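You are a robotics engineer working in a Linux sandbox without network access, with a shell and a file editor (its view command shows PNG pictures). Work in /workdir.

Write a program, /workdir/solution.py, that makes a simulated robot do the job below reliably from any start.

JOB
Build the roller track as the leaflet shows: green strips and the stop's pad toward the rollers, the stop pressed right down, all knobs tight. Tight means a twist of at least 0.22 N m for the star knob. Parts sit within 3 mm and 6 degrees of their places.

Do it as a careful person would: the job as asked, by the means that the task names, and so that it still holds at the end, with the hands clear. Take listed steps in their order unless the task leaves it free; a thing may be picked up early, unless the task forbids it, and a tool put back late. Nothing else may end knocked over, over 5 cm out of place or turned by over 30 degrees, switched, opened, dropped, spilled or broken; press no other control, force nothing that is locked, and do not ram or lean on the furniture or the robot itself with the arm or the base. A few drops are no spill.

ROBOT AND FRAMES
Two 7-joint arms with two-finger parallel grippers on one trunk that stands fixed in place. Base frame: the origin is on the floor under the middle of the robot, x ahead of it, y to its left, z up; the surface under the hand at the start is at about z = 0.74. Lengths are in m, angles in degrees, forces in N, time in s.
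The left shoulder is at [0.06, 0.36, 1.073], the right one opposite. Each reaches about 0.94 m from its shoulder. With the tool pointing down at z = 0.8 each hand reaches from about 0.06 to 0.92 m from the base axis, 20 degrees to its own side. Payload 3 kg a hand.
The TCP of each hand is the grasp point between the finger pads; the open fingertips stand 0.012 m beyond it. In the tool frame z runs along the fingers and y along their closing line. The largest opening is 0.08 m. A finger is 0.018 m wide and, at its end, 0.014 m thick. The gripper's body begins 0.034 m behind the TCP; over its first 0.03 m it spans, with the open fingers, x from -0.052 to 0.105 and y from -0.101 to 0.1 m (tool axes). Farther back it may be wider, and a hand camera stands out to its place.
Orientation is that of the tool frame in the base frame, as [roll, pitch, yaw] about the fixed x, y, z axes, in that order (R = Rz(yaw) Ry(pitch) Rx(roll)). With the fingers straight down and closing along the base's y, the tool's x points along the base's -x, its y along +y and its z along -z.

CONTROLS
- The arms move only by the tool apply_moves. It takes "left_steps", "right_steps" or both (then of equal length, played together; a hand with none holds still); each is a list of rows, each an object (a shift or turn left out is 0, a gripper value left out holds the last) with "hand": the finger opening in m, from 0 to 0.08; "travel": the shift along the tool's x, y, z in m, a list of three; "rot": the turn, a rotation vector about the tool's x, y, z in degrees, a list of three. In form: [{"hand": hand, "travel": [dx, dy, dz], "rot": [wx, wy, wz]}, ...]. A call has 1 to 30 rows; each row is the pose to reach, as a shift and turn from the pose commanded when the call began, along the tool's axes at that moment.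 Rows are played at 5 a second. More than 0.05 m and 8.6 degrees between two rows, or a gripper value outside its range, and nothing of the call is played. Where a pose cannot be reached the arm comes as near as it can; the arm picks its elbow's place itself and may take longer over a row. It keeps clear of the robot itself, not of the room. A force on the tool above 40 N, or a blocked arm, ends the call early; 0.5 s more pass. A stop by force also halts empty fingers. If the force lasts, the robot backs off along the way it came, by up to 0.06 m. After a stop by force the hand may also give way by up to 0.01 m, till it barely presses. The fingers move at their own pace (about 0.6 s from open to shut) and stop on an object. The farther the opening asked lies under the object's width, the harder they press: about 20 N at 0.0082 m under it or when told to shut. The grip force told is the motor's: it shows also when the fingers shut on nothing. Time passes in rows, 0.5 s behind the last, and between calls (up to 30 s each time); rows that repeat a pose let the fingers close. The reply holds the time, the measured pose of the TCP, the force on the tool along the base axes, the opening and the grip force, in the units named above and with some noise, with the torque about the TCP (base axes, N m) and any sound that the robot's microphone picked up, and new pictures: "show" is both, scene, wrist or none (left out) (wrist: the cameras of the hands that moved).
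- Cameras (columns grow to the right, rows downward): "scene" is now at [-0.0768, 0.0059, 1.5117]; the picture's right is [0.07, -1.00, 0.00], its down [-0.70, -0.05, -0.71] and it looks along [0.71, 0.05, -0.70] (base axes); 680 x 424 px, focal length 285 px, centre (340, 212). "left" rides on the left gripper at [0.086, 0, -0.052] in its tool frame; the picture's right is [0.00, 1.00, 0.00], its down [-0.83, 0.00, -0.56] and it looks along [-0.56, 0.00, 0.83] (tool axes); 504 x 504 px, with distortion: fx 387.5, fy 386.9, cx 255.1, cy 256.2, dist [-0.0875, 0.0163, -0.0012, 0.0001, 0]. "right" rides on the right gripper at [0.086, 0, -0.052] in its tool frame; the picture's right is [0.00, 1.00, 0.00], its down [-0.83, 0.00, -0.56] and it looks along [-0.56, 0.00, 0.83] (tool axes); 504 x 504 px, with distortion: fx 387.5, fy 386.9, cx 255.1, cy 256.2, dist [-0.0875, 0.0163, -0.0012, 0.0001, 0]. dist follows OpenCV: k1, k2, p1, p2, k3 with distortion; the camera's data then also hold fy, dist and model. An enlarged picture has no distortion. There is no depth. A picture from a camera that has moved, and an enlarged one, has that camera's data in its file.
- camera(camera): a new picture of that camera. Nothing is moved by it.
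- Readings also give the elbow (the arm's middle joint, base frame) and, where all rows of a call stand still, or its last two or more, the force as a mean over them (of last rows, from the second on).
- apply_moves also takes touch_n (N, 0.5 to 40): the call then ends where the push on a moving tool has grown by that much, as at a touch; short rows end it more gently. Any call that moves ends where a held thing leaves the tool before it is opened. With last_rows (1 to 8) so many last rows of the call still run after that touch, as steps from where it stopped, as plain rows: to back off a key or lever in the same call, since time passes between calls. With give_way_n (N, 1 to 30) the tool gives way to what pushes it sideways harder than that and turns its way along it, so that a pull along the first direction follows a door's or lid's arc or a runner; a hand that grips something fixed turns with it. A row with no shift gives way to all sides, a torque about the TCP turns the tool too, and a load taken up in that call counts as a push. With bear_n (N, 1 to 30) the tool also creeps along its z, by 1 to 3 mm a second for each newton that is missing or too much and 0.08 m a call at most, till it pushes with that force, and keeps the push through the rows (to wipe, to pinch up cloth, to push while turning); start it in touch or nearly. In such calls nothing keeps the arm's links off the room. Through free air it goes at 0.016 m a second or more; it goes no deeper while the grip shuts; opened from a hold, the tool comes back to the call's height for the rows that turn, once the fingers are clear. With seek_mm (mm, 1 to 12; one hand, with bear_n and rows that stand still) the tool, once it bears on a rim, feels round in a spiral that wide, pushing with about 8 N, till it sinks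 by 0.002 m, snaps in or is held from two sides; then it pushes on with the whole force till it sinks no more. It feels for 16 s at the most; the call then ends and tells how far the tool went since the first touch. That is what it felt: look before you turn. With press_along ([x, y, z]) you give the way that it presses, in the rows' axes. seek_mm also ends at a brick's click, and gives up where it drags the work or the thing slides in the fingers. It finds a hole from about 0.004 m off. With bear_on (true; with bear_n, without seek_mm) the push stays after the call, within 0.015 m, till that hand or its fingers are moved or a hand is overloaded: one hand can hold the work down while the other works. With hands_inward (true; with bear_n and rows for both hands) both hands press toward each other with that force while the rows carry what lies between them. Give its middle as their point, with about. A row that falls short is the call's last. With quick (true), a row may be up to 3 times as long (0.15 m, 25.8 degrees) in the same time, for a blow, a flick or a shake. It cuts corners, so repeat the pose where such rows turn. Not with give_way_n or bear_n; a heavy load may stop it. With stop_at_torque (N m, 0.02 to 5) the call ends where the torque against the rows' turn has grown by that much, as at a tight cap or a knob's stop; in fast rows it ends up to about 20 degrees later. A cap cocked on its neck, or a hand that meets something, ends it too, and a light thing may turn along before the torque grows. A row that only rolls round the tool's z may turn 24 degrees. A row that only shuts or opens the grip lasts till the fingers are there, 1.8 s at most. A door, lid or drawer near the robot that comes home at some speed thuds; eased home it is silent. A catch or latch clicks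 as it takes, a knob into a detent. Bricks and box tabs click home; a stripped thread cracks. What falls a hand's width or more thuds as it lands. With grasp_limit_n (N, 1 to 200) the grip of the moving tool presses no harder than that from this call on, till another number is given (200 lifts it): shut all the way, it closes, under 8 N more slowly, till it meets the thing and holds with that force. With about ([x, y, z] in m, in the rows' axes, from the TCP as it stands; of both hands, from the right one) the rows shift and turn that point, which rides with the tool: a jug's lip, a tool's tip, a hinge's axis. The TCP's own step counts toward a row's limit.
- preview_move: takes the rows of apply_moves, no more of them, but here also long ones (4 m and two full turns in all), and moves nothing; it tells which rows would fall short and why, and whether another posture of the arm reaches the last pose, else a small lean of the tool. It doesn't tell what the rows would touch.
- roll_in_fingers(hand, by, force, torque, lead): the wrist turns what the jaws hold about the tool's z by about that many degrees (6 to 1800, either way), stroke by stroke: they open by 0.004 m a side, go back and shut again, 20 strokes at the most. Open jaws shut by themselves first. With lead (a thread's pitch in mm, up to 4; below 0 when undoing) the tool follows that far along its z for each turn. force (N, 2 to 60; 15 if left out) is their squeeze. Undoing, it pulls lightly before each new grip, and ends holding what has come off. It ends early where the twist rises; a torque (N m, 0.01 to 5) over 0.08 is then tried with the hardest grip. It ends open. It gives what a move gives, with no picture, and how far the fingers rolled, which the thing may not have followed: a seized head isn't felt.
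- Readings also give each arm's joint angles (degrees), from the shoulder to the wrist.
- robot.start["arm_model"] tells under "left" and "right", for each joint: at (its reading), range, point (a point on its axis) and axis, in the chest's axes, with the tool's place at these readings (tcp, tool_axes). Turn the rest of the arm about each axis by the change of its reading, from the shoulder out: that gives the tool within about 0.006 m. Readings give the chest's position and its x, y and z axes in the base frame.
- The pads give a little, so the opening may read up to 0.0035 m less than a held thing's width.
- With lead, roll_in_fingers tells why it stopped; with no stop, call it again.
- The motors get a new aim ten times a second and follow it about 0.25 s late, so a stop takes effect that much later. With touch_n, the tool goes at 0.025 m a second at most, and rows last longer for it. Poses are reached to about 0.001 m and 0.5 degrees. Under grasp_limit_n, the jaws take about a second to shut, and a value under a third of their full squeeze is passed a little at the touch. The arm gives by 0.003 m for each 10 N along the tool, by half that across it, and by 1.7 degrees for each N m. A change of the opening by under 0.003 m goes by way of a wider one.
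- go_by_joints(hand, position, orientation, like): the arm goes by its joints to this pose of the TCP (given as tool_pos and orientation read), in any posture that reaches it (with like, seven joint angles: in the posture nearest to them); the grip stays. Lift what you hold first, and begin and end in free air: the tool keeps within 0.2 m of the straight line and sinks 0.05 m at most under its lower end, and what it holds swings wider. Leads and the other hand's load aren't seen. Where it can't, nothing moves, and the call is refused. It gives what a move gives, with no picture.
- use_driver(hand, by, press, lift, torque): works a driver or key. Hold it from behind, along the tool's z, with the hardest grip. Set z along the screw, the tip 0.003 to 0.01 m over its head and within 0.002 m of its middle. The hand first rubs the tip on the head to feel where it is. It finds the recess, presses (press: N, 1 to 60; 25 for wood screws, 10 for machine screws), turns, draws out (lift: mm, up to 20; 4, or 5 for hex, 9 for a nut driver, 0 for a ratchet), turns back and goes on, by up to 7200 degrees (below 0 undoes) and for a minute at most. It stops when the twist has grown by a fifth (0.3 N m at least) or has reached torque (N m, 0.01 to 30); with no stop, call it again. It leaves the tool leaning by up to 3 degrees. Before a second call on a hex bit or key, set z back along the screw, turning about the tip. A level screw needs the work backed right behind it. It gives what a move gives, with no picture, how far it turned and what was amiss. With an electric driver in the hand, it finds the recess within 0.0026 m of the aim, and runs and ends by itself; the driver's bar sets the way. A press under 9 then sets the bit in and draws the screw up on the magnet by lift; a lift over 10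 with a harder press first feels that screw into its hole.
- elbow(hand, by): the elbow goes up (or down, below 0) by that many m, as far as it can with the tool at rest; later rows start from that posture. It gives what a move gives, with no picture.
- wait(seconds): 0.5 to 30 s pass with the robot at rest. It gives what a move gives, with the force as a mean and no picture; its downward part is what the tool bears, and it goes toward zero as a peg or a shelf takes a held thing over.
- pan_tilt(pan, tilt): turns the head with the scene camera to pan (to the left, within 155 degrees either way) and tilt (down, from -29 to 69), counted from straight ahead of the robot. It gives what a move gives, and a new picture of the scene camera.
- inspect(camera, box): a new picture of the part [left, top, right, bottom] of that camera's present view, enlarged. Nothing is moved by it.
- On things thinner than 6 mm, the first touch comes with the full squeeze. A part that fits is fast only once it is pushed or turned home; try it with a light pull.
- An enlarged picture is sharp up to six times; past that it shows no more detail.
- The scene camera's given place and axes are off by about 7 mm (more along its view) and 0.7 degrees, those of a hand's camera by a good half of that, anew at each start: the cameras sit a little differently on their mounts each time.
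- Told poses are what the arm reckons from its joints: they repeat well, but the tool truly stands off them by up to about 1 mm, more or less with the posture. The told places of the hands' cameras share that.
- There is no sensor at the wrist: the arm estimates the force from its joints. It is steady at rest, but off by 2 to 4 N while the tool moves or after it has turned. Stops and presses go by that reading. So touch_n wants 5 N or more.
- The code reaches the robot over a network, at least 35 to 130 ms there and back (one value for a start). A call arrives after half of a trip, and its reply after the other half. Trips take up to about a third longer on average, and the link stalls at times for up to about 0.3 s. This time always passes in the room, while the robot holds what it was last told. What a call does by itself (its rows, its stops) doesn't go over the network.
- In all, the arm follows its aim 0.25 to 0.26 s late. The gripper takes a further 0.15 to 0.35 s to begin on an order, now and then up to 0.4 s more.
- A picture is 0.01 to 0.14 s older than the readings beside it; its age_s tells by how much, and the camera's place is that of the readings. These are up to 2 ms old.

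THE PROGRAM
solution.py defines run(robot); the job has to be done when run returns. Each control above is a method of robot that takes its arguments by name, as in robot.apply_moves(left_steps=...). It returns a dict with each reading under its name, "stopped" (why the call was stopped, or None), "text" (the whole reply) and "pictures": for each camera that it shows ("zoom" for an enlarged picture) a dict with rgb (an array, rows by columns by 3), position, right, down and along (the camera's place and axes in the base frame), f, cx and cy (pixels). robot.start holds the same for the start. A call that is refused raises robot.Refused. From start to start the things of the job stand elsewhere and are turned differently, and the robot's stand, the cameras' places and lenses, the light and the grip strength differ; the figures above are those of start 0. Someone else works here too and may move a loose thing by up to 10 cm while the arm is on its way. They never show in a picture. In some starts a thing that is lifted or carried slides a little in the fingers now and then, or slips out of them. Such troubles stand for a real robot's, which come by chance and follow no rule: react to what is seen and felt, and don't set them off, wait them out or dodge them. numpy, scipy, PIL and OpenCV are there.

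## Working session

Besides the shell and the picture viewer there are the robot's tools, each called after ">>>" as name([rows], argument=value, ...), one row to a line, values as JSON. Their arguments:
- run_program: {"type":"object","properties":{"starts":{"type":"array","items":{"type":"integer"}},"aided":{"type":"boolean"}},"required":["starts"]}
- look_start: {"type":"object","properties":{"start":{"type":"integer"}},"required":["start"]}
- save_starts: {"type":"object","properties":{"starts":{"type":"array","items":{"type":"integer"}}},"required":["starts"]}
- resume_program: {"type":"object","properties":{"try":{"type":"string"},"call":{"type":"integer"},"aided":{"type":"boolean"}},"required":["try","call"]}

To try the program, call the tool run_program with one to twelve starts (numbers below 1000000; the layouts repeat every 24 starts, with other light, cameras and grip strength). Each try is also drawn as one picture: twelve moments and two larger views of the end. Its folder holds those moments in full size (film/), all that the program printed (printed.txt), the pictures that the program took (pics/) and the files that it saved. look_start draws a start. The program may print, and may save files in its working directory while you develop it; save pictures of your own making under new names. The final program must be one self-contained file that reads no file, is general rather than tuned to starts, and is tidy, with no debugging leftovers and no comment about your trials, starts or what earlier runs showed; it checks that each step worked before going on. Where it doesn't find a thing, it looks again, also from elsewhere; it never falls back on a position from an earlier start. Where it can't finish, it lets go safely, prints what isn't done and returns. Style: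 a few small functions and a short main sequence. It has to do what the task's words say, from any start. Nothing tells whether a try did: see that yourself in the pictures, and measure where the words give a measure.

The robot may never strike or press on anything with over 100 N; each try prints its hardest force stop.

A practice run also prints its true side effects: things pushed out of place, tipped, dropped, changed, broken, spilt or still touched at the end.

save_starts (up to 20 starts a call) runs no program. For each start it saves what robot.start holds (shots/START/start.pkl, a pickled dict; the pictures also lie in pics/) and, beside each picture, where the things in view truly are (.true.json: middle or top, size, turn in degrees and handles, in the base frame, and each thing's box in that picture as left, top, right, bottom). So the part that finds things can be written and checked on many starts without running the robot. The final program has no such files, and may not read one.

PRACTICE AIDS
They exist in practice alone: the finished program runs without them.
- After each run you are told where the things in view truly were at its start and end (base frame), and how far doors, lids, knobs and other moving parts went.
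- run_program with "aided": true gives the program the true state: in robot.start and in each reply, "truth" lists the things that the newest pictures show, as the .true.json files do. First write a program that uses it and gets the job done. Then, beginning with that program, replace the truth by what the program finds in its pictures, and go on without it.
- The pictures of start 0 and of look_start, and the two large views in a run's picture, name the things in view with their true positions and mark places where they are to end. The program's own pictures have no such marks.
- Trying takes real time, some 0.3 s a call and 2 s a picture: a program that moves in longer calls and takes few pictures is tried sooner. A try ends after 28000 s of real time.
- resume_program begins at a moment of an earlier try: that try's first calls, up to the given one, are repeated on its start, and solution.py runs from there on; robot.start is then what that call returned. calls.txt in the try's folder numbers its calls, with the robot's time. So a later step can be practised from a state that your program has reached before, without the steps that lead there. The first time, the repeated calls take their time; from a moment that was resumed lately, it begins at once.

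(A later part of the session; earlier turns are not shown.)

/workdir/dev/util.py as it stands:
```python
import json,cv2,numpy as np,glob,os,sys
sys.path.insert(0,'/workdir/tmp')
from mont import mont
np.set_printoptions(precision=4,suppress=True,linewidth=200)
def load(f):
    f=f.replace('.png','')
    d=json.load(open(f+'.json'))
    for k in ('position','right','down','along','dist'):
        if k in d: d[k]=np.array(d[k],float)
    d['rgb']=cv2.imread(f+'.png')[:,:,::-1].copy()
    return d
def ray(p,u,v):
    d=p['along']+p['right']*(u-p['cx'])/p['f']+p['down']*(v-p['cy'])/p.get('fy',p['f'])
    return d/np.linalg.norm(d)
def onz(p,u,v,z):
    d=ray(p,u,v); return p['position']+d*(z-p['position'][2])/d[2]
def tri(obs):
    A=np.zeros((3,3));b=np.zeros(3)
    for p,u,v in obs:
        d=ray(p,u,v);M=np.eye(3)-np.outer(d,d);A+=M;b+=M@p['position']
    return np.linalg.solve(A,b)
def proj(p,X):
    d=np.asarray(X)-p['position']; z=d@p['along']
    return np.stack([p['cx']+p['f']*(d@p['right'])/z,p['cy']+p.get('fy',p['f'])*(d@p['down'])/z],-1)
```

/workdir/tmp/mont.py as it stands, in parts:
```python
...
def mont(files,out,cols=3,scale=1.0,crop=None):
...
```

```bash
cd /workdir && cat dev/fit0.py dev/core0.py
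```

```text
from util import *
from scipy.spatial import ConvexHull
from scipy.spatial.transform import Rotation as Rot
from scipy.optimize import least_squares
def pose(p=(0,0,0),rv=(0,0,0)):
    T=np.eye(4);T[:3,:3]=Rot.from_rotvec(rv).as_matrix();T[:3,3]=p;return T
def app(T,P): return np.asarray(P)@T[:3,:3].T+T[:3,3]
class View:
    def __init__(s,p):
        s.T=np.eye(4); s.T[:3,:3]=Rot.from_matrix(np.c_[p['right'],p['down'],p['along']]).as_matrix(); s.T[:3,3]=p['position']
        s.f=np.array([p['f'],p.get('fy',p['f'])]); s.c=np.array([p['cx'],p['cy']]); s.dist=p.get('dist'); s.rgb=p['rgb']
        s.im=cv2.GaussianBlur(s.rgb.astype(np.float32),(0,0),0.7)
    def proj(s,P,X=np.eye(4),k=1.0,dc=0):
        Q=app(np.linalg.inv(s.T@X),P); x=Q[...,:2]/Q[...,2:]
        if s.dist is not None:
            k1,k2,p1,p2,k3=s.dist; r=(x**2).sum(-1,keepdims=True); a,b=x[...,:1],x[...,1:]
            x=x*(1+k1*r+k2*r*r+k3*r**3)+np.concatenate([2*p1*a*b+p2*(r+2*a*a),p1*(r+2*b*b)+2*p2*a*b],-1)
        return x*s.f*k+s.c+dc
    def search(s,uv,n,reach):
        o=np.arange(-reach-1,reach+1.01,0.5); t=n[:,::-1]*[1,-1]
        prof=0
        for a in (-1,0,1):
            g=(uv[:,None]+n[:,None]*o[:,None]+a*t[:,None]).astype(np.float32)
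            prof=prof+cv2.remap(s.im,g[...,0],g[...,1],cv2.INTER_LINEAR,borderMode=cv2.BORDER_REPLICATE)/3
        g=np.linalg.norm(prof[:,2:]-prof[:,:-2],axis=-1); o=o[1:-1]
        pk=(g[:,1:-1]>=g[:,2:])&(g[:,1:-1]>g[:,:-2])
        sc=pk*g[:,1:-1]*np.exp(-0.5*(o[1:-1]/reach)**2*2)
        k=sc.argmax(1)+1; i=np.arange(len(k))
        a,b,c=g[i,k-1],g[i,k],g[i,k+1]
        d=o[k]+0.25*(a-c)/np.minimum(a-2*b+c,-1e-6)
        return np.where(sc.max(1)>0,d,0),b*(sc.max(1)>0)
def blocked(solids,eye,P):
    out=np.zeros(len(P),bool)
    for E in solids:
        a=P@E[:,:3].T+E[:,3]+2e-4; b=(eye-P)@E[:,:3].T
        with np.errstate(all='ignore'): t=-a/b
        lo=np.where(b<0,t,0).max(1).clip(0); hi=np.where(b>0,t,1).min(1)
        out|=lo<hi
    return out
def box(x0,x1,y0,y1,z0,z1): return np.array([[x,y,z] for x in (x0,x1) for y in (y0,y1) for z in (z0,z1)])
def planes(P): return np.unique(ConvexHull(P).equations.round(7),axis=0)
def draw(v,uv,scale=2,col=(0,0,255),im=None):
    if im is None: im=cv2.resize(v.rgb[:,:,::-1],None,fx=scale,fy=scale,interpolation=cv2.INTER_CUBIC)
    for u in uv:
        if np.all(np.abs(u)<5000): cv2.circle(im,tuple(np.round(((u+.5)*scale-.5)*16).astype(int)),10,col,-1,cv2.LINE_AA,4)
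    return im
from fit0 import *
def unit(v): return v/np.maximum(np.linalg.norm(v,axis=-1,keepdims=True),1e-12)
def flat(x,y,z=0,yaw=0): return pose((x,y,z),(0,0,np.radians(yaw)))
def circle(r,x=0,y=0,n=36):
    a=np.linspace(0,2*np.pi,n,endpoint=False); return np.c_[x+r*np.cos(a),y+r*np.sin(a)]
def rect(x0,x1,y0,y1): return np.array([(x0,y0),(x1,y0),(x1,y1),(x0,y1)],float)
def loft(*levels,axis=2):
    return np.array([np.roll(np.c_[o,np.full(len(o),h)],axis+1,axis=1) for o,h in levels])/1000
def prism(o,a,b,axis=2): return loft((o,a),(o,b),axis=axis)
class Shape:
    def __init__(s,step,solids,counts=None):
        rows=[]; s.hulls=[planes(r.reshape(-1,3)) for r in solids]
        for k,r in enumerate(solids):
            nxt=np.roll(r,-1,1); side=unit(np.cross(nxt[1:]-r[:-1],r[1:]-nxt[:-1]))
            cap=np.broadcast_to(unit(np.cross(r[0],nxt[0]).sum(0)),r[:1].shape)
            f=np.concatenate([-cap,side,cap])
            for e in ((r,nxt,f[:-1],f[1:]),(r[:-1],r[1:],side,np.roll(side,1,1))):
                e=np.concatenate(e,-1).reshape(-1,12); rows.append(np.c_[e,np.full(len(e),k)])
        e=np.concatenate(rows); n=np.maximum(1,np.linalg.norm(e[:,3:6]-e[:,:3],axis=1)//(step/1000)).astype(int) if counts is None else counts
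        s.counts=n
        t=np.concatenate([(np.arange(m)+1)/(m+1) for m in n])[:,None]; e=np.repeat(e,n,0)
        s.P=e[:,:3]*(1-t)+e[:,3:6]*t; s.T=unit(e[:,3:6]-e[:,:3]); s.n1,s.n2,s.own=e[:,6:9],e[:,9:12],e[:,12]
        s.sharp=(s.n1*s.n2).sum(1)<0.88
    def visible(s,eye):
        d=unit(eye-s.P); a,b=(s.n1*d).sum(1)>0,(s.n2*d).sum(1)>0
        i=np.flatnonzero(((a!=b)|(a&s.sharp))&(abs((d*s.T).sum(1))<0.95))
        for k,h in enumerate(s.hulls): i=i[(s.own[i]==k)|~blocked([h],eye,s.P[i])]
        return i
def frame_shape():
    S=[prism(rect(-66,66,-206,-176),10,36)]
    for x0,x1 in ((-90,-66),(66,90)):
        S.append(prism(rect(x0,x1,-206,168),8,36))
        for y in range(-168,169,56):
            o=np.array([(-23.4,36),(23.4,36),(23.4,46.4),(21.2,50),(-21.2,50),(-23.4,46.4)])+(y,0)
            o[:,0]=np.where(o[:,0]<-168,-205,np.minimum(o[:,0],168))
            S.append(prism(o,x0,x1,axis=0))
    return Shape(5,S)
def observe(v,X,sh,T,reach,minw=12):
    eye=app(np.linalg.inv(T),(v.T@X)[:3,3]); i=sh.visible(eye)
    uv=v.proj(app(T,sh.P[i]),X); n=unit(v.proj(app(T,sh.P[i]+1e-4*sh.T[i]),X)-uv)[:,::-1]*[1,-1]
    xy=(uv-v.c)/v.f
    ok=(uv>6).all(1)&(uv<np.array(v.rgb.shape[1::-1])-6).all(1)
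    if v.rgb.shape[0]==504: ok&=~((xy[:,1]>0.22)&(abs(xy[:,0])>0.3))
    i,uv,n=i[ok],uv[ok],n[ok]
    if not len(i): return i,uv,n,0
    d,w=v.search(uv,n,reach); k=w>minw
    return i[k],(uv+n*d[:,None])[k],n[k],np.mean(k&(abs(d)<1))
```

```bash
cd /workdir && cat dev/cal0.py dev/partdims.py dev/util.py tmp/mont.py
```

```text
from core0 import *
FR=frame_shape(); I=np.eye(4)
def coarse(v):
    g=v.im.mean(2)
    top=np.array([(x,y+d,0.05) for x in (-.086,-.07,.07,.086) for y in np.arange(-.168,.113,.056) for d in (-.017,.017)])
    neg=np.array([(x,y,0.05) for x in (-.095,-.061,.061,.095) for y in np.arange(-.16,.165,.032)]+[(x,y,0.05) for x in (-.078,.078) for y in (-.22,-.215,-.21,.173,.177,.183)]*2)
    best=None
    G=np.stack(np.meshgrid(np.arange(.78,.88,.002),np.arange(-.04,.05,.002),[0.74]),-1).reshape(-1,1,3)
    for yaw in range(-3,4):
        R=flat(0,0,0,yaw)
        def val(P):
            uv=v.proj(G+app(R,P)).astype(np.float32); return cv2.remap(g,uv[...,0],uv[...,1],cv2.INTER_LINEAR,borderMode=cv2.BORDER_REPLICATE).mean(1)
        sc=val(top)-val(neg); k=sc.argmax()
        if best is None or sc[k]>best[0]: best=(sc[k],*G[k,0,:2],yaw)
    return best[1:]
def calib(views,x0):
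    x=np.r_[x0[0],x0[1],.74,0,0,np.radians(x0[2]),np.zeros(6)]
    for reach in (12,9,6,4,3,2,2):
        obs=[observe(v,pose(x[6:9],x[9:]),FR,pose(x[:3],x[3:6]),reach) for v in views]
        def res(x):
            F,X=pose(x[:3],x[3:6]),pose(x[6:9],x[9:])
            return np.concatenate([((v.proj(app(F,FR.P[i]),X)-m)*n).sum(1) for v,(i,m,n,q) in zip(views,obs)])
        x=least_squares(res,x,loss='cauchy',f_scale=reach/4,x_scale='jac').x
    return x,[round(o[3],2) for o in obs],np.median(abs(res(x)))
if __name__=='__main__':
  for d in sys.argv[1:]:
    for side in ('right','left'):
        vs=[View(load(f)) for f in sorted(glob.glob(f'{d}/pics/*_{side}.png'))[1:5]]
        x,q,m=calib(vs,coarse(vs[1]))
        x3,q,m=calib(vs[:3],coarse(vs[1]))
        print(d,side,x[:3],np.degrees(x[3:6]).round(2),(x[6:9]*1000).round(1),np.degrees(x[9:]).round(2),np.array(q),round(m,2),((x3-x)[[0,1,2,6,7,8]]*1000).round(1))
from core0 import *
x5=np.load('tmp/x5b.npy'); XR,XL=pose(x5[12:15],x5[15:18]),pose(x5[18:21],x5[21:24])
def V(n,X,d='004'): return View(load(f'runs/{d}_start0/pics/{n:03d}_zoom')),X
def roller(r,h,ch,rc,hc,ra,ha):
    return [loft((circle(r-ch),-h),(circle(r),-h+ch),(circle(r),h-ch),(circle(r-ch),h),axis=0),prism(circle(rc),-hc,hc,0),prism(circle(ra,n=18),-ha,ha,0)]
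def star(r0,a,b):
    t=np.linspace(0,2*np.pi,72,endpoint=False); r=r0+a*np.cos(6*t)+b*np.cos(12*t); return np.c_[r*np.cos(t),r*np.sin(t)]
def knob(r0,a,b,c,z0,z1,z2,z3,rh,ro):
    return [loft((star(r0-c,a,b),z0),(star(r0,a,b),z1),(star(r0,a,b),z2),(star(r0-c,a,b),z3)),prism(circle(rh),0,z0),prism(circle(ro),z3-.01,z3)]
def stop(l,w,h,pl,pw,p0,p1,hx,hr):
    return [prism(rect(-l,l,-w,w),0,h),prism(rect(-pl,pl,w,pw),p0,p1)]+[prism(circle(hr,s*hx,0,18),h-.01,h) for s in (-1,1)]
def rail(l,w0,w1,h,gl,gl2,gw,g0,g1,hy,hr):
    return [prism(rect(-w0,w1,-l,l),0,h),prism(np.array([(w1,-gl),(gw,-gl2),(gw,gl2),(w1,gl)]),g0,g1)]+[prism(circle(hr,0,s*hy,18),h-.01,h) for s in (-1,1)]
def fit(fn,g0,views,poses,step=3,reaches=(10,8,6,5,4,3,3,2,2)):
    g0=np.array(g0,float); n=len(poses); x=np.r_[np.ravel(poses),g0]; z0=np.array(poses)[:,2]
    for it,reach in enumerate(reaches):
        g=x[4*n:].copy(); sh=Shape(step,fn(*g)); J=np.stack([(Shape(step,fn(*(g+.01*e)),sh.counts).P-sh.P)/.01 for e in np.eye(len(g))],-1)
        obs=[(v,X,k)+observe(v,X,sh,flat(*x[4*k:4*k+4]),reach*max(1,v.f[0]/700),8) for v,X in views for k in range(n)]
        def res(x): return np.concatenate([((v.proj(app(flat(*x[4*k:4*k+4]),sh.P[i]+J[i]@(x[4*n:]-g)),X)-m)*nn).sum(1) for v,X,k,i,m,nn,q in obs]+[(x[4*n:]-g0)*(30 if it<2 else .2),(x[2:4*n:4]-z0)*3000])
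        x=least_squares(res,x,loss='cauchy',f_scale=reach/4,x_scale='jac',max_nfev=20).x
    print(fn.__name__,x[:4*n],dict(zip(fn.__code__.co_varnames,x[4*n:].round(2).tolist())),np.array([o[-1] for o in obs]).round(2))
    sh=Shape(step,fn(*x[4*n:])); ims=[]
    for v,X in views:
        T=flat(*x[:4]); ims.append(draw(v,v.proj(app(T,sh.P[sh.visible(app(np.linalg.inv(T),(v.T@X)[:3,3]))]),X)))
    return ims
if __name__=='__main__':
  a=fit(roller,[14.5,59,1,12.5,64,4,78],[V(15,XR),V(16,XR)],[(.817,-.303,.7595,4),(.813,-.245,.7595,4)])
  a2=fit(roller,[14.5,59,1,12.5,64,4,78],[V(23,XL),V(26,XL),V(28,XL)],[(.713,.351,.7595,15),(.728,.295,.7595,15)])
  b=fit(knob,[15.8,1.4,-.2,1.5,8,10,20,22,9,5.2],[V(18,XR),V(19,XR),V(67,XR,'005')],[(.66,-.434,.74,2)])
  c=fit(stop,[55,12,52,45,20,22,44,35,4.7],[V(23,XL),V(26,XL)],[(.723,.462,.74,7)])
  d=fit(rail,[156,11,13,20,152,147,17,2,20,112,4.7],[V(30,XL),V(33,XL)],[(.551,.192,.74,5)],6)
  d2=fit(rail,[156,11,13,20,152,147,17,2,20,112,4.7],[V(10,XR),V(4,XR),V(14,XR,'005'),V(18,XR,'005'),V(23,XR,'005'),(View(load('runs/004_start0/pics/000_right')),XR)],[(.603,-.182,.74,-2)],6)
  mont([a[1],b[1],b[2],c[0],c[1],d2[0]],'tmp/a.png',3,0.66)
import json,cv2,numpy as np,glob,os,sys
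sys.path.insert(0,'/workdir/tmp')
from mont import mont
np.set_printoptions(precision=4,suppress=True,linewidth=200)
def load(f):
    f=f.replace('.png','')
    d=json.load(open(f+'.json'))
    for k in ('position','right','down','along','dist'):
        if k in d: d[k]=np.array(d[k],float)
    d['rgb']=cv2.imread(f+'.png')[:,:,::-1].copy()
    return d
def ray(p,u,v):
    d=p['along']+p['right']*(u-p['cx'])/p['f']+p['down']*(v-p['cy'])/p.get('fy',p['f'])
    return d/np.linalg.norm(d)
def onz(p,u,v,z):
    d=ray(p,u,v); return p['position']+d*(z-p['position'][2])/d[2]
def tri(obs):
    A=np.zeros((3,3));b=np.zeros(3)
    for p,u,v in obs:
        d=ray(p,u,v);M=np.eye(3)-np.outer(d,d);A+=M;b+=M@p['position']
    return np.linalg.solve(A,b)
def proj(p,X):
    d=np.asarray(X)-p['position']; z=d@p['along']
    return np.stack([p['cx']+p['f']*(d@p['right'])/z,p['cy']+p.get('fy',p['f'])*(d@p['down'])/z],-1)
import sys,cv2,numpy as np
def mont(files,out,cols=3,scale=1.0,crop=None):
    ims=[]
    for f in files:
        im=cv2.imread(f) if isinstance(f,str) else f
        if crop: im=im[crop[1]:crop[3],crop[0]:crop[2]]
        if scale!=1: im=cv2.resize(im,None,fx=scale,fy=scale,interpolation=cv2.INTER_CUBIC if scale>1 else cv2.INTER_AREA)
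        ims.append(im)
    h=max(i.shape[0] for i in ims); w=max(i.shape[1] for i in ims)
    rows=(len(ims)+cols-1)//cols
    M=np.zeros((rows*h,cols*w,3),np.uint8)
    for k,i in enumerate(ims):
        M[(k//cols)*h:(k//cols)*h+i.shape[0],(k%cols)*w:(k%cols)*w+i.shape[1]]=i
    cv2.imwrite(out,M)
if __name__=='__main__':
    mont(sys.argv[4:],sys.argv[1],int(sys.argv[2]),float(sys.argv[3]))
```

View /workdir/start0/pics/000_scene.png

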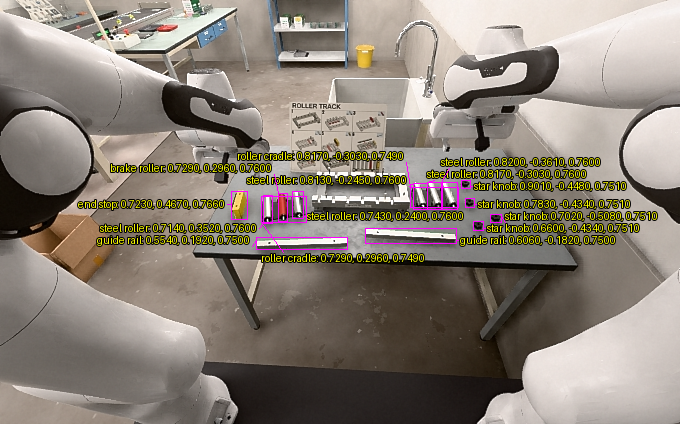

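```bash
cd /workdir && cat tmp/lay.txt | head -60; cat dev/leaf.py; ls runs/*/ | head -60; python3 -c "
import json
print(json.dumps(json.load(open('shots/0/pics/000_scene.true.json')))[:1500])"
```

```text
0 [0.5624, 0.3397, 1.0298] [0.6317, -0.2836, 1.0918] [3.9, 44.7] [0.0, 0.0001, 1.073] 285.0 387.5 387.5
     brake roller [0.729, 0.296, 0.76] -75.0 [0.029, 0.156, 0.029]
     guide rail [0.554, 0.192, 0.75] -85.0 [0.312, 0.028, 0.02]
     guide rail [0.606, -0.182, 0.75] -92.0 [0.312, 0.028, 0.02]
     star knob [0.702, -0.508, 0.751] -118.0 [0.034, 0.032, 0.022]
     star knob [0.66, -0.434, 0.751] -118.0 [0.034, 0.032, 0.022]
     star knob [0.783, -0.434, 0.751] -103.0 [0.034, 0.032, 0.022]
     star knob [0.901, -0.448, 0.751] -125.0 [0.034, 0.032, 0.022]
     end stop [0.723, 0.467, 0.766] -83.0 [0.032, 0.11, 0.052]
     roller cradle [0.729, 0.296, 0.749] -75.0 [0.168, 0.1, 0.019]
     roller cradle [0.817, -0.303, 0.749] -86.0 [0.168, 0.1, 0.019]
1 [0.5514, 0.3488, 1.0677] [0.5455, -0.128, 1.0708] [1.1, 43.5] [0.0, 0.0002, 1.0729] 336.1 387.5 387.5
     brake roller [0.774, 0.296, 0.76] -95.0 [0.029, 0.156, 0.029]
     guide rail [0.624, 0.258, 0.75] -84.0 [0.312, 0.028, 0.02]
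     guide rail [0.63, -0.207, 0.75] -98.0 [0.312, 0.028, 0.02]
     star knob [0.586, -0.445, 0.751] -94.0 [0.034, 0.032, 0.022]
     star knob [0.702, -0.359, 0.751] -100.0 [0.034, 0.032, 0.022]
     star knob [0.697, -0.45, 0.751] -97.0 [0.034, 0.032, 0.022]
     star knob [0.904, -0.47, 0.751] -72.0 [0.034, 0.032, 0.022]
     end stop [0.817, 0.468, 0.766] -121.0 [0.032, 0.11, 0.052]
     roller cradle [0.774, 0.296, 0.749] -95.0 [0.168, 0.1, 0.019]
2 [0.5895, 0.2395, 1.1134] [0.5689, -0.2165, 1.1088] [-0.9, 43.9] [-0.0, 0.0001, 1.0729] 350.2 387.5 387.5
     brake roller [0.723, 0.31, 0.76] -95.0 [0.029, 0.156, 0.029]
     guide rail [0.574, 0.295, 0.75] -92.0 [0.312, 0.028, 0.02]
     guide rail [0.552, -0.247, 0.75] -85.0 [0.312, 0.028, 0.02]
     star knob [0.68, -0.506, 0.751] -100.0 [0.034, 0.032, 0.022]
     star knob [0.716, -0.44, 0.751] -103.0 [0.034, 0.032, 0.022]
     star knob [0.847, -0.33, 0.751] -60.0 [0.034, 0.032, 0.022]
     star knob [0.91, -0.398, 0.751] -118.0 [0.034, 0.032, 0.022]
     end stop [0.854, 0.484, 0.766] -105.0 [0.032, 0.11, 0.052]
     roller cradle [0.723, 0.31, 0.749] -95.0 [0.168, 0.1, 0.019]
     roller cradle [0.716, -0.315, 0.749] -96.0 [0.168, 0.1, 0.019]
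3 [0.5722, 0.3029, 1.1075] [0.601, -0.1877, 1.0501] [2.8, 45.2] [-0.0, -0.0001, 1.0731] 281.6 387.5 387.5
     brake roller [0.819, 0.305, 0.76] -116.0 [0.029, 0.156, 0.029]
     guide rail [0.588, 0.272, 0.75] -101.0 [0.312, 0.028, 0.02]
     guide rail [0.577, -0.242, 0.75] -96.0 [0.312, 0.028, 0.02]
     star knob [0.624, -0.45, 0.751] -106.0 [0.034, 0.032, 0.022]
     star knob [0.725, -0.5, 0.751] -80.0 [0.034, 0.032, 0.022]
     star knob [0.851, -0.335, 0.751] -51.0 [0.034, 0.032, 0.022]
     star knob [0.853, -0.483, 0.751] -106.0 [0.034, 0.032, 0.022]
     end stop [0.754, 0.457, 0.766] -66.0 [0.032, 0.11, 0.052]
     roller cradle [0.713, -0.311, 0.749] -90.0 [0.168, 0.1, 0.019]
     roller cradle [0.819, 0.305, 0.749] -116.0 [0.168, 0.1, 0.019]
4 [0.5823, 0.2554, 1.0604] [0.6119, -0.2691, 1.0391] [-3.1, 44.7] [-0.0001, -0.0, 1.073] 316.9 387.5 387.5
     brake roller [0.786, 0.313, 0.76] -102.0 [0.029, 0.156, 0.029]
     guide rail [0.597, 0.291, 0.75] -68.0 [0.312, 0.028, 0.02]
     guide rail [0.589, -0.263, 0.75] -88.0 [0.312, 0.028, 0.02]
     star knob [0.649, -0.412, 0.751] -76.0 [0.034, 0.032, 0.022]
     star knob [0.708, -0.493, 0.751] -94.0 [0.034, 0.032, 0.022]
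     star knob [0.799, -0.497, 0.751] -90.0 [0.034, 0.032, 0.022]
     star knob [0.893, -0.374, 0.751] -108.0 [0.034, 0.032, 0.022]
     end stop [0.826, 0.45, 0.766] -85.0 [0.032, 0.11, 0.052]
     roller cradle [0.776, -0.319, 0.749] -93.0 [0.168, 0.1, 0.019]
     roller cradle [0.786, 0.313, 0.749] -102.0 [0.168, 0.1, 0.019]
5 [0.4952, 0.2169, 1.0885] [0.6541, -0.175, 1.1194] [0.7, 43.7] [0.0001, 0.0, 1.073] 347.2 387.5 387.5
     brake roller [0.762, 0.314, 0.76] -83.0 [0.029, 0.156, 0.029]
     guide rail [0.573, 0.246, 0.75] -94.0 [0.312, 0.028, 0.02]
     guide rail [0.586, -0.297, 0.75] -79.0 [0.312, 0.028, 0.02]
     star knob [0.737, -0.516, 0.751] -82.0 [0.034, 0.032, 0.022]
     star knob [0.714, -0.438, 0.751] -92.0 [0.034, 0.032, 0.022]
from core0 import *
sift=cv2.SIFT_create(contrastThreshold=0.01)
def rays(v,uv):
    K=np.array([[v.f[0],0,v.c[0]],[0,v.f[1],v.c[1]],[0,0,1]]); x=cv2.undistortPoints(uv.reshape(-1,1,2),K,v.dist)[:,0]
    return unit(np.c_[x,np.ones(len(x))]@v.T[:3,:3].T)
for d in ['runs/005_start0']+sorted(glob.glob('runs/006_*')):
    pts=[]
    for side in ('left','right'):
        vs=[View(load(f)) for f in sorted(glob.glob(f'{d}/pics/*_{side}.png'))]
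        kd=[sift.detectAndCompute(cv2.resize(v.rgb,None,fx=2,fy=2),None) for v in vs]
        for i in range(len(vs)):
            for j in range(i):
                m=[a for a,b in cv2.BFMatcher().knnMatch(kd[i][1],kd[j][1],k=2) if a.distance<.75*b.distance]
                if not m: continue
                A=rays(vs[i],np.array([kd[i][0][a.queryIdx].pt for a in m])/2-.25);B=rays(vs[j],np.array([kd[j][0][a.trainIdx].pt for a in m])/2-.25)
                for a,b in zip(A,B):
                    p,q=vs[i].T[:3,3],vs[j].T[:3,3]; t=np.linalg.lstsq(np.c_[a,-b],q-p,rcond=None)[0]; X=p+a*t[0]
                    if np.linalg.norm(X-q-b*t[1])<.002 and a@b<.99 and .93<X[0]<1.15 and .75<X[2]<1.1: pts.append(X)
    P=np.array(pts)
    if len(P)<8: print(d,len(P)); continue
    c=least_squares(lambda c:c[0]+c[1]*P[:,1]+c[2]*(P[:,2]-.74)-P[:,0],[.96,0,.3],loss='cauchy',f_scale=.002).x
    print(d,len(P),c,np.degrees(np.arctan(c[1:])),P.min(0),P.max(0))
runs/003_start0/:
calls.txt
film
film.png
pics
printed.txt
solution.py

runs/004_start0/:
calls.txt
film
film.png
pics
printed.txt
solution.py

runs/005_start0/:
calls.txt
film
film.png
pics
printed.txt
solution.py

runs/006_start11/:
calls.txt
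film
film.png
pics
printed.txt
solution.py

runs/006_start4/:
calls.txt
film
film.png
pics
printed.txt
solution.py

runs/006_start6/:
calls.txt
film
film.png
pics
printed.txt
solution.py

runs/006_start8/:
calls.txt
film
film.png
pics
printed.txt
solution.py

runs/007_start0/:
calls.txt
film
film.png
{"time_s": 0.0, "things": [{"name": "steel roller", "centre": [0.714, 0.352, 0.76], "size": [0.029, 0.156, 0.029], "yaw": -75.0, "tilt": 0, "foot_top_z": [0.745, 0.774], "box": [263, 195, 272, 223]}, {"name": "steel roller", "centre": [0.743, 0.24, 0.76], "size": [0.029, 0.156, 0.029], "yaw": -75.0, "tilt": 0, "foot_top_z": [0.745, 0.774], "box": [292, 191, 303, 218]}, {"name": "steel roller", "centre": [0.813, -0.245, 0.76], "size": [0.029, 0.156, 0.029], "yaw": -86.0, "tilt": 0, "foot_top_z": [0.745, 0.774], "box": [413, 183, 427, 209]}, {"name": "steel roller", "centre": [0.817, -0.303, 0.76], "size": [0.029, 0.156, 0.029], "yaw": -86.0, "tilt": 0, "foot_top_z": [0.745, 0.774], "box": [427, 182, 442, 209]}, {"name": "brake roller", "centre": [0.729, 0.296, 0.76], "size": [0.029, 0.156, 0.029], "yaw": -75.0, "tilt": 0, "foot_top_z": [0.745, 0.774], "box": [278, 193, 287, 221]}, {"name": "steel roller", "centre": [0.82, -0.361, 0.76], "size": [0.029, 0.156, 0.029], "yaw": -86.0, "tilt": 0, "foot_top_z": [0.745, 0.774], "box": [441, 182, 457, 209]}, {"name": "guide rail", "centre": [0.554, 0.192, 0.75], "size": [0.312, 0.028, 0.02], "yaw": -85.0, "tilt": 0, "foot_top_z": [0.74, 0.76], "box": [256, 237, 347, 249]}, {"name": "guide rail", "centre": [0.606, -0.182, 0.75], "size": [0.312, 0.028, 0.02], "yaw": -92.0, "tilt": 0, "foot_top_z": [0.74, 0.76], "box": [365, 228, 456, 243]}, {"name": "star knob", "centre": [0.702, -0.508, 0.751], "size": [0.034, 0.032, 0.022], "yaw": -11
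```

```bash
cd /workdir && for d in runs/*; do echo $d $(ls $d/pics/*.png | wc -l); done; ls runs/003_start0/pics/*.png | head -50; cat solution.py | tail -40
```

```text
runs/003_start0 9
runs/004_start0 23
runs/005_start0 45
runs/006_start11 14
runs/006_start4 14
runs/006_start6 14
runs/006_start8 14
runs/007_start0 10
runs/003_start0/pics/000_left.png
runs/003_start0/pics/000_right.png
runs/003_start0/pics/000_scene.png
runs/003_start0/pics/001_zoom.png
runs/003_start0/pics/002_zoom.png
runs/003_start0/pics/003_zoom.png
runs/003_start0/pics/004_zoom.png
runs/003_start0/pics/005_zoom.png
runs/003_start0/pics/006_zoom.png
            args[h.side+'_steps']=[dict(travel=d.tolist(),rot=w.tolist(),**({} if width is None else dict(hand=width))) for d,w in rows]
        r=h.robot.apply_moves(**args,**kw)
        for h,p in zip(plan,paths): h.note(r,p[-1])
        if r['stopped']: break
    return r
class Hand:
    def __init__(s,robot,side):
        s.robot,s.side=robot,side; s.sign=1 if side=='left' else -1; s.note(robot.start if 'time' in robot.start else robot.wait(seconds=.5))
    def note(s,r,goal=None):
        s.r=r; g=lambda k:r[f'{s.side}_{k}']
        s.pose=pose(g('tool_pos'),Rotation.from_euler('xyz',g('orientation'),degrees=True).as_rotvec(degrees=True))
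        s.width=g('width'); s.force=np.array(g('wrist_force')); s.torque=np.array(g('ft_torque')); s.q=np.array(g('joint angles'))
        e='' if goal is None else f'err {((s.pose-goal)[:3,3]*1000).round(1)} {parts(s.pose@inv(goal))[1].round(1)}'
        extra={k:v for k,v in r.items() if not k.startswith(('left_','right_','chest','head','time','text','pictures','truth','stopped')) and 'joints allow' not in k}
        log(s.side[0],r['time'],s.pose[:3,3],e,'F',s.force,'M',s.torque,'w',s.width,g('grip_force'),'q',s.q.round().astype(int),r['stopped'] or '',extra or '')
        return r
    def move(s,*goals,**kw): return play({s:goals or [s.pose]},**kw)
    def preview(s,*goals):
        rows=[parts(inv(s.pose)@T) for T in goals]
        return s.robot.preview_move(**{s.side+'_steps':[dict(travel=d.tolist(),rot=w.tolist()) for d,w in rows]})['text']
    def pic(s,box=None):
        if box is None: return s.robot.camera(camera=s.side)['pictures'][s.side]
        return s.robot.inspect(camera=s.side,box=box)['pictures']['zoom']
def run(robot):
    L,R=Hand(robot,'left'),Hand(robot,'right')
    for h in (R,L):
        s=h.sign
        h.move(grip((.62,s*.33,1.0),90*s),grip((.68,s*.3,.98),0,0),grip((.75,s*.3,.95),0,30))
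    for h,p,az in ((L,(.845,.357,.76),-26),(L,(.72,.378,.76),-26),(L,(.72,.222,.76),26),(R,(.85,-.37,.76),16),(R,(.71,-.38,.76),16),(L,(.802,-.072,.783),0),(L,(.81,-.072,.783),0),(R,(.827,.04,.783),0),(R,(.941,-.35,.757),20),(R,(.941,-.35,.757),-30)):
        log(h.side,p,az,h.preview(grip(p,az,30)))
    T=grip((.827,-.016,.83),0,30)
    R.move(up(T,.05),T,show='wrist')
    for k in range(4): R.move(T)
    R.move(); R.move(hold=3)
    for d in ((.0005,0,0),(.0005,0,0),(.0005,0,0),(-.0005,0,0),(-.0005,0,0),(0,.0005,0),(0,.0005,0),(0,-.0005,0),(0,0,-.005),(0,0,-.005),(0,0,.01)): R.move(pose(d)@R.pose)
    for h,y in ((R,-.1),(L,.124)):
        s=h.sign
        h.move(grip((.85,y,.88),-15*s,45))
        for az in (15,0,-10,-15,-20,0,15,30,35,40,45,50,15): h.move(grip((.906,y,.842),-az*s,45),show='wrist' if az==15 else 'none')
        h.move(grip((.75,s*.3,.95),0,30))
```

```bash
cd /workdir && python3 tmp/mont.py tmp/a.png 2 1 runs/003_start0/pics/00[1-6]_zoom.png
```

```text
(no output)
```

View /workdir/tmp/a.png

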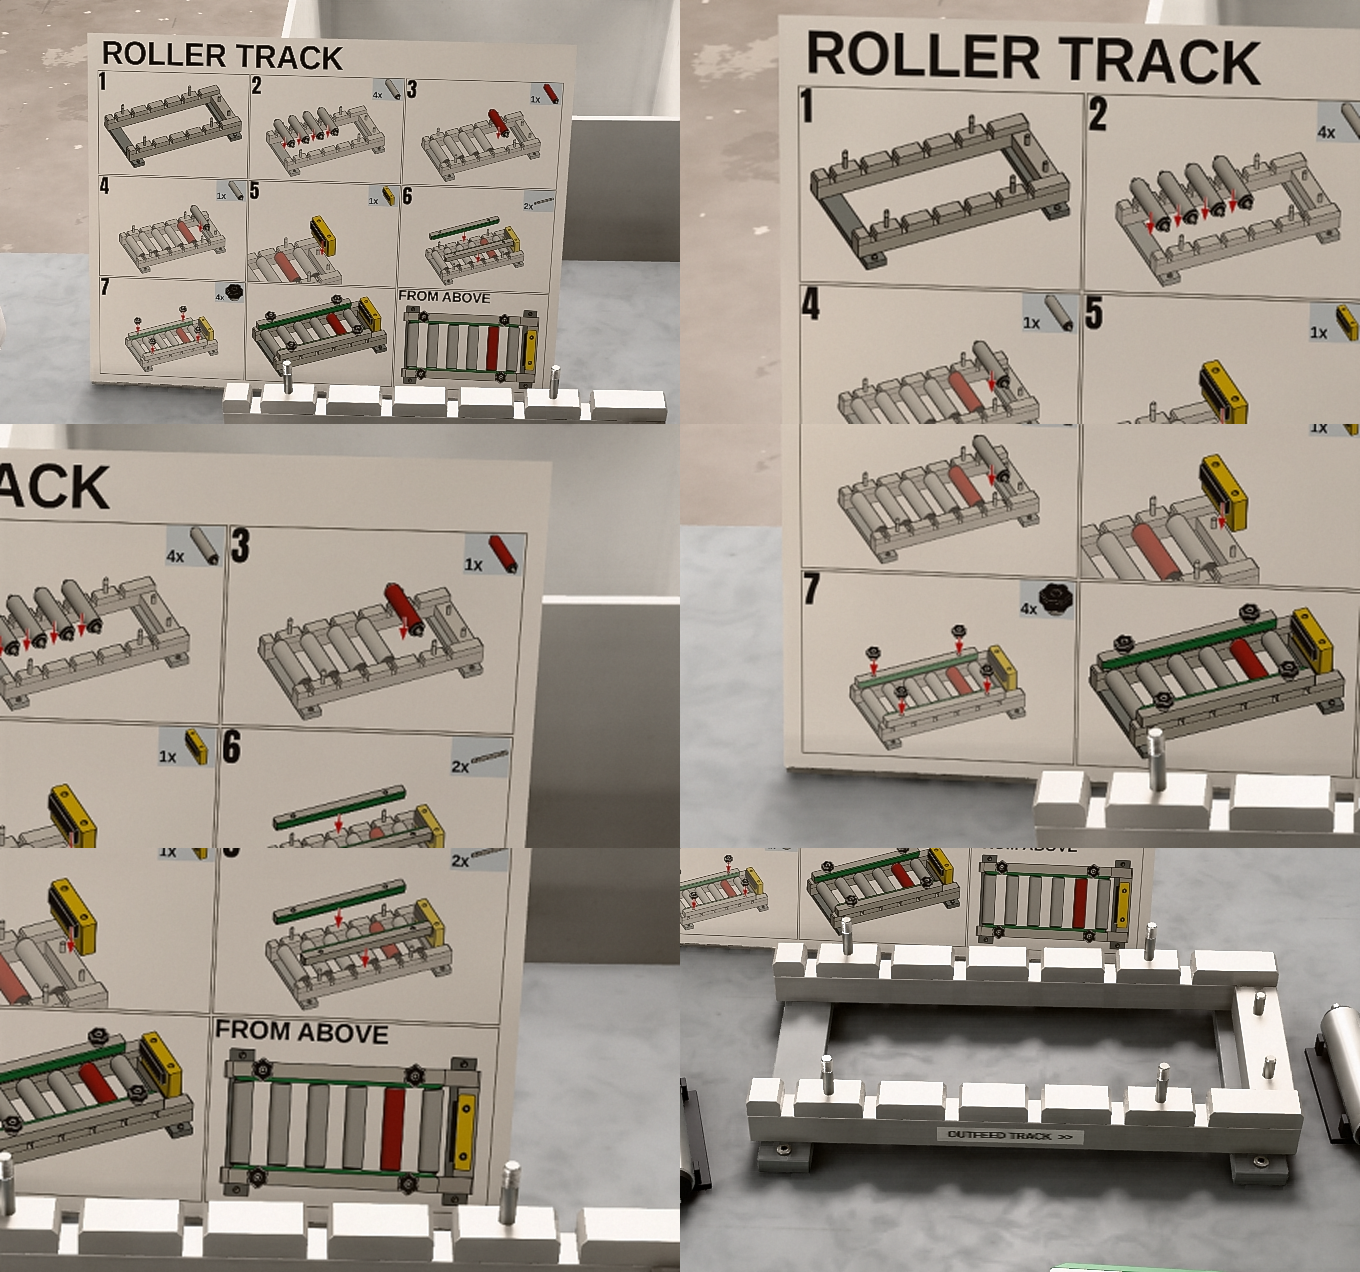

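View /workdir/runs/007_start0/film.png

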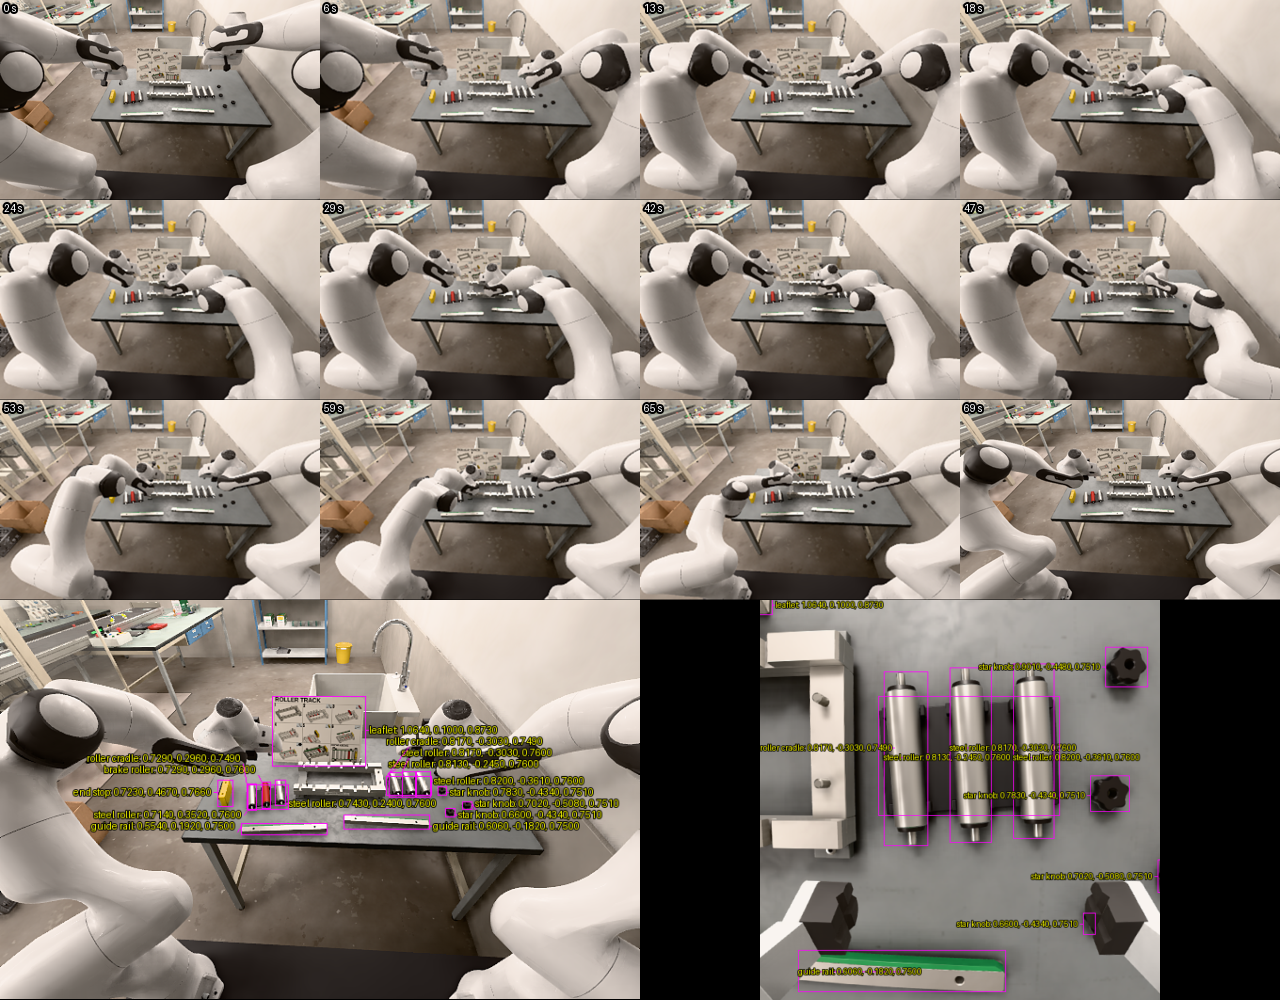

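```bash
cd /workdir && python3 -c "
import sys; sys.path.insert(0,'tmp')
from mont import mont
mont([f'shots/{i}/pics/000_scene.png' for i in range(24)],'tmp/a.png',4,1.0,(130,110,560,300))
"; grep -c . tmp/lay.txt; python3 - <<'E'
import json,numpy as np
for i in range(24):
    t=json.load(open(f'/workdir/shots/{i}/pics/000_scene.true.json'))['things']
    f=lambda n:' '.join(f"({x['centre'][0]:.2f},{x['centre'][1]:.2f}"+(f",{x['yaw']+90:.0f})" if n!='star knob' else ')') for x in t if x['name']==n)
    print(i,'C',f('roller cradle'),'R',f('guide rail'),'S',f('end stop'),'K',f('star knob'),'L',f('leaflet'))
E
```

```text
253
0 C (0.73,0.30,15) (0.82,-0.30,4) R (0.55,0.19,5) (0.61,-0.18,-2) S (0.72,0.47,7) K (0.70,-0.51) (0.66,-0.43) (0.78,-0.43) (0.90,-0.45) L 
1 C (0.77,0.30,-5) R (0.62,0.26,6) (0.63,-0.21,-8) S (0.82,0.47,-31) K (0.59,-0.45) (0.70,-0.36) (0.70,-0.45) (0.90,-0.47) L 
2 C (0.72,0.31,-5) (0.72,-0.32,-6) R (0.57,0.29,-2) (0.55,-0.25,5) S (0.85,0.48,-15) K (0.68,-0.51) (0.72,-0.44) (0.85,-0.33) (0.91,-0.40) L 
3 C (0.71,-0.31,0) (0.82,0.30,-26) R (0.59,0.27,-11) (0.58,-0.24,-6) S (0.75,0.46,24) K (0.62,-0.45) (0.72,-0.50) (0.85,-0.34) (0.85,-0.48) L 
4 C (0.78,-0.32,-3) (0.79,0.31,-12) R (0.60,0.29,22) (0.59,-0.26,2) S (0.83,0.45,5) K (0.65,-0.41) (0.71,-0.49) (0.80,-0.50) (0.89,-0.37) L 
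5 C (0.76,-0.30,-8) (0.76,0.31,7) R (0.57,0.25,-4) (0.59,-0.30,11) S (0.75,0.46,-8) K (0.74,-0.52) (0.71,-0.44) (0.79,-0.45) (0.88,-0.44) L 
6 C (0.76,-0.31,-16) (0.79,0.32,2) R (0.61,0.16,8) (0.58,-0.19,1) S (0.79,0.47,34) K (0.60,-0.45) (0.65,-0.48) (0.78,-0.47) (0.89,-0.42) L 
7 C (0.82,0.28,-2) (0.84,-0.31,16) R (0.60,0.24,-15) (0.59,-0.34,-8) S (0.72,0.47,-39) K (0.67,-0.42) (0.83,-0.51) (0.79,-0.45) (0.73,-0.47) L 
8 C (0.73,-0.31,-1) (0.75,0.30,-3) R (0.63,0.18,-1) (0.59,-0.20,0) S (0.66,0.45,11) K (0.56,-0.43) (0.69,-0.46) (0.77,-0.49) (0.86,-0.33) L 
9 C (0.72,-0.30,-2) (0.79,0.30,-14) R (0.63,0.31,0) (0.58,-0.25,-5) S (0.75,0.46,4) K (0.64,-0.45) (0.84,-0.35) (0.78,-0.47) (0.89,-0.45) L 
10 C (0.80,-0.32,12) R (0.62,0.19,0) (0.60,-0.18,-10) S (0.67,0.43,-6) K (0.57,-0.39) (0.71,-0.47) (0.78,-0.49) (0.87,-0.48) L 
11 C (0.78,0.29,22) R (0.56,0.19,0) (0.58,-0.24,-15) S (0.85,0.47,25) K (0.66,-0.43) (0.69,-0.34) (0.72,-0.47) (0.80,-0.43) L 
12 C (0.75,0.30,26) (0.74,-0.30,0) R (0.58,0.22,6) (0.58,-0.21,-10) S (0.63,0.45,17) K (0.61,-0.43) (0.71,-0.46) (0.79,-0.43) (0.94,-0.35) L 
13 C (0.81,-0.30,1) (0.82,0.29,-8) R (0.67,0.17,-5) (0.59,-0.25,14) S (0.64,0.39,-30) K (0.64,-0.47) (0.69,-0.33) (0.70,-0.45) (0.88,-0.46) L 
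14 C (0.72,0.32,-6) R (0.58,0.27,-2) (0.58,-0.27,5) S (0.76,0.49,-9) K (0.67,-0.43) (0.68,-0.49) (0.74,-0.43) (0.86,-0.43) L 
15 C (0.79,0.30,1) (0.77,-0.31,-9) R (0.65,0.25,-3) (0.56,-0.24,-1) S (0.80,0.48,-8) K (0.65,-0.47) (0.81,-0.50) (0.90,-0.37) (0.75,-0.49) L 
16 C (0.82,-0.32,2) R (0.58,0.27,4) (0.64,-0.23,26) S (0.77,0.45,11) K (0.67,-0.42) (0.78,-0.51) (0.78,-0.45) (0.89,-0.49) L 
17 C (0.71,-0.31,1) (0.73,0.29,-2) R (0.59,0.24,10) (0.58,-0.30,3) S (0.79,0.44,7) K (0.76,-0.51) (0.72,-0.44) (0.79,-0.44) (0.92,-0.49) L 
18 C (0.77,-0.29,-2) R (0.56,0.19,3) (0.57,-0.32,-10) S (0.68,0.47,14) K (0.64,-0.38) (0.73,-0.48) (0.78,-0.41) (0.92,-0.47) L 
19 C (0.75,-0.30,2) R (0.65,0.26,-25) (0.59,-0.20,-4) S (0.78,0.48,-25) K (0.64,-0.40) (0.82,-0.50) (0.77,-0.44) (0.89,-0.37) L 
20 C (0.74,-0.30,13) (0.73,0.30,-14) R (0.59,0.30,8) (0.58,-0.28,-12) S (0.79,0.46,3) K (0.72,-0.51) (0.78,-0.51) (0.72,-0.45) (0.89,-0.43) L 
21 C  R (0.60,0.16,5) (0.61,-0.32,-1) S (0.63,0.37,7) K (0.54,-0.40) (0.71,-0.48) (0.78,-0.46) (0.90,-0.34) L 
22 C (0.72,-0.30,2) (0.75,0.29,-13) R (0.59,0.32,14) (0.59,-0.27,-4) S (0.78,0.46,32) K (0.75,-0.52) (0.86,-0.34) (0.91,-0.32) (0.81,-0.43) L 
23 C  R (0.66,0.19,-17) (0.61,-0.26,-14) S (0.82,0.46,31) K (0.74,-0.52) (0.72,-0.45) (0.66,-0.47) (0.89,-0.49) L 
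```

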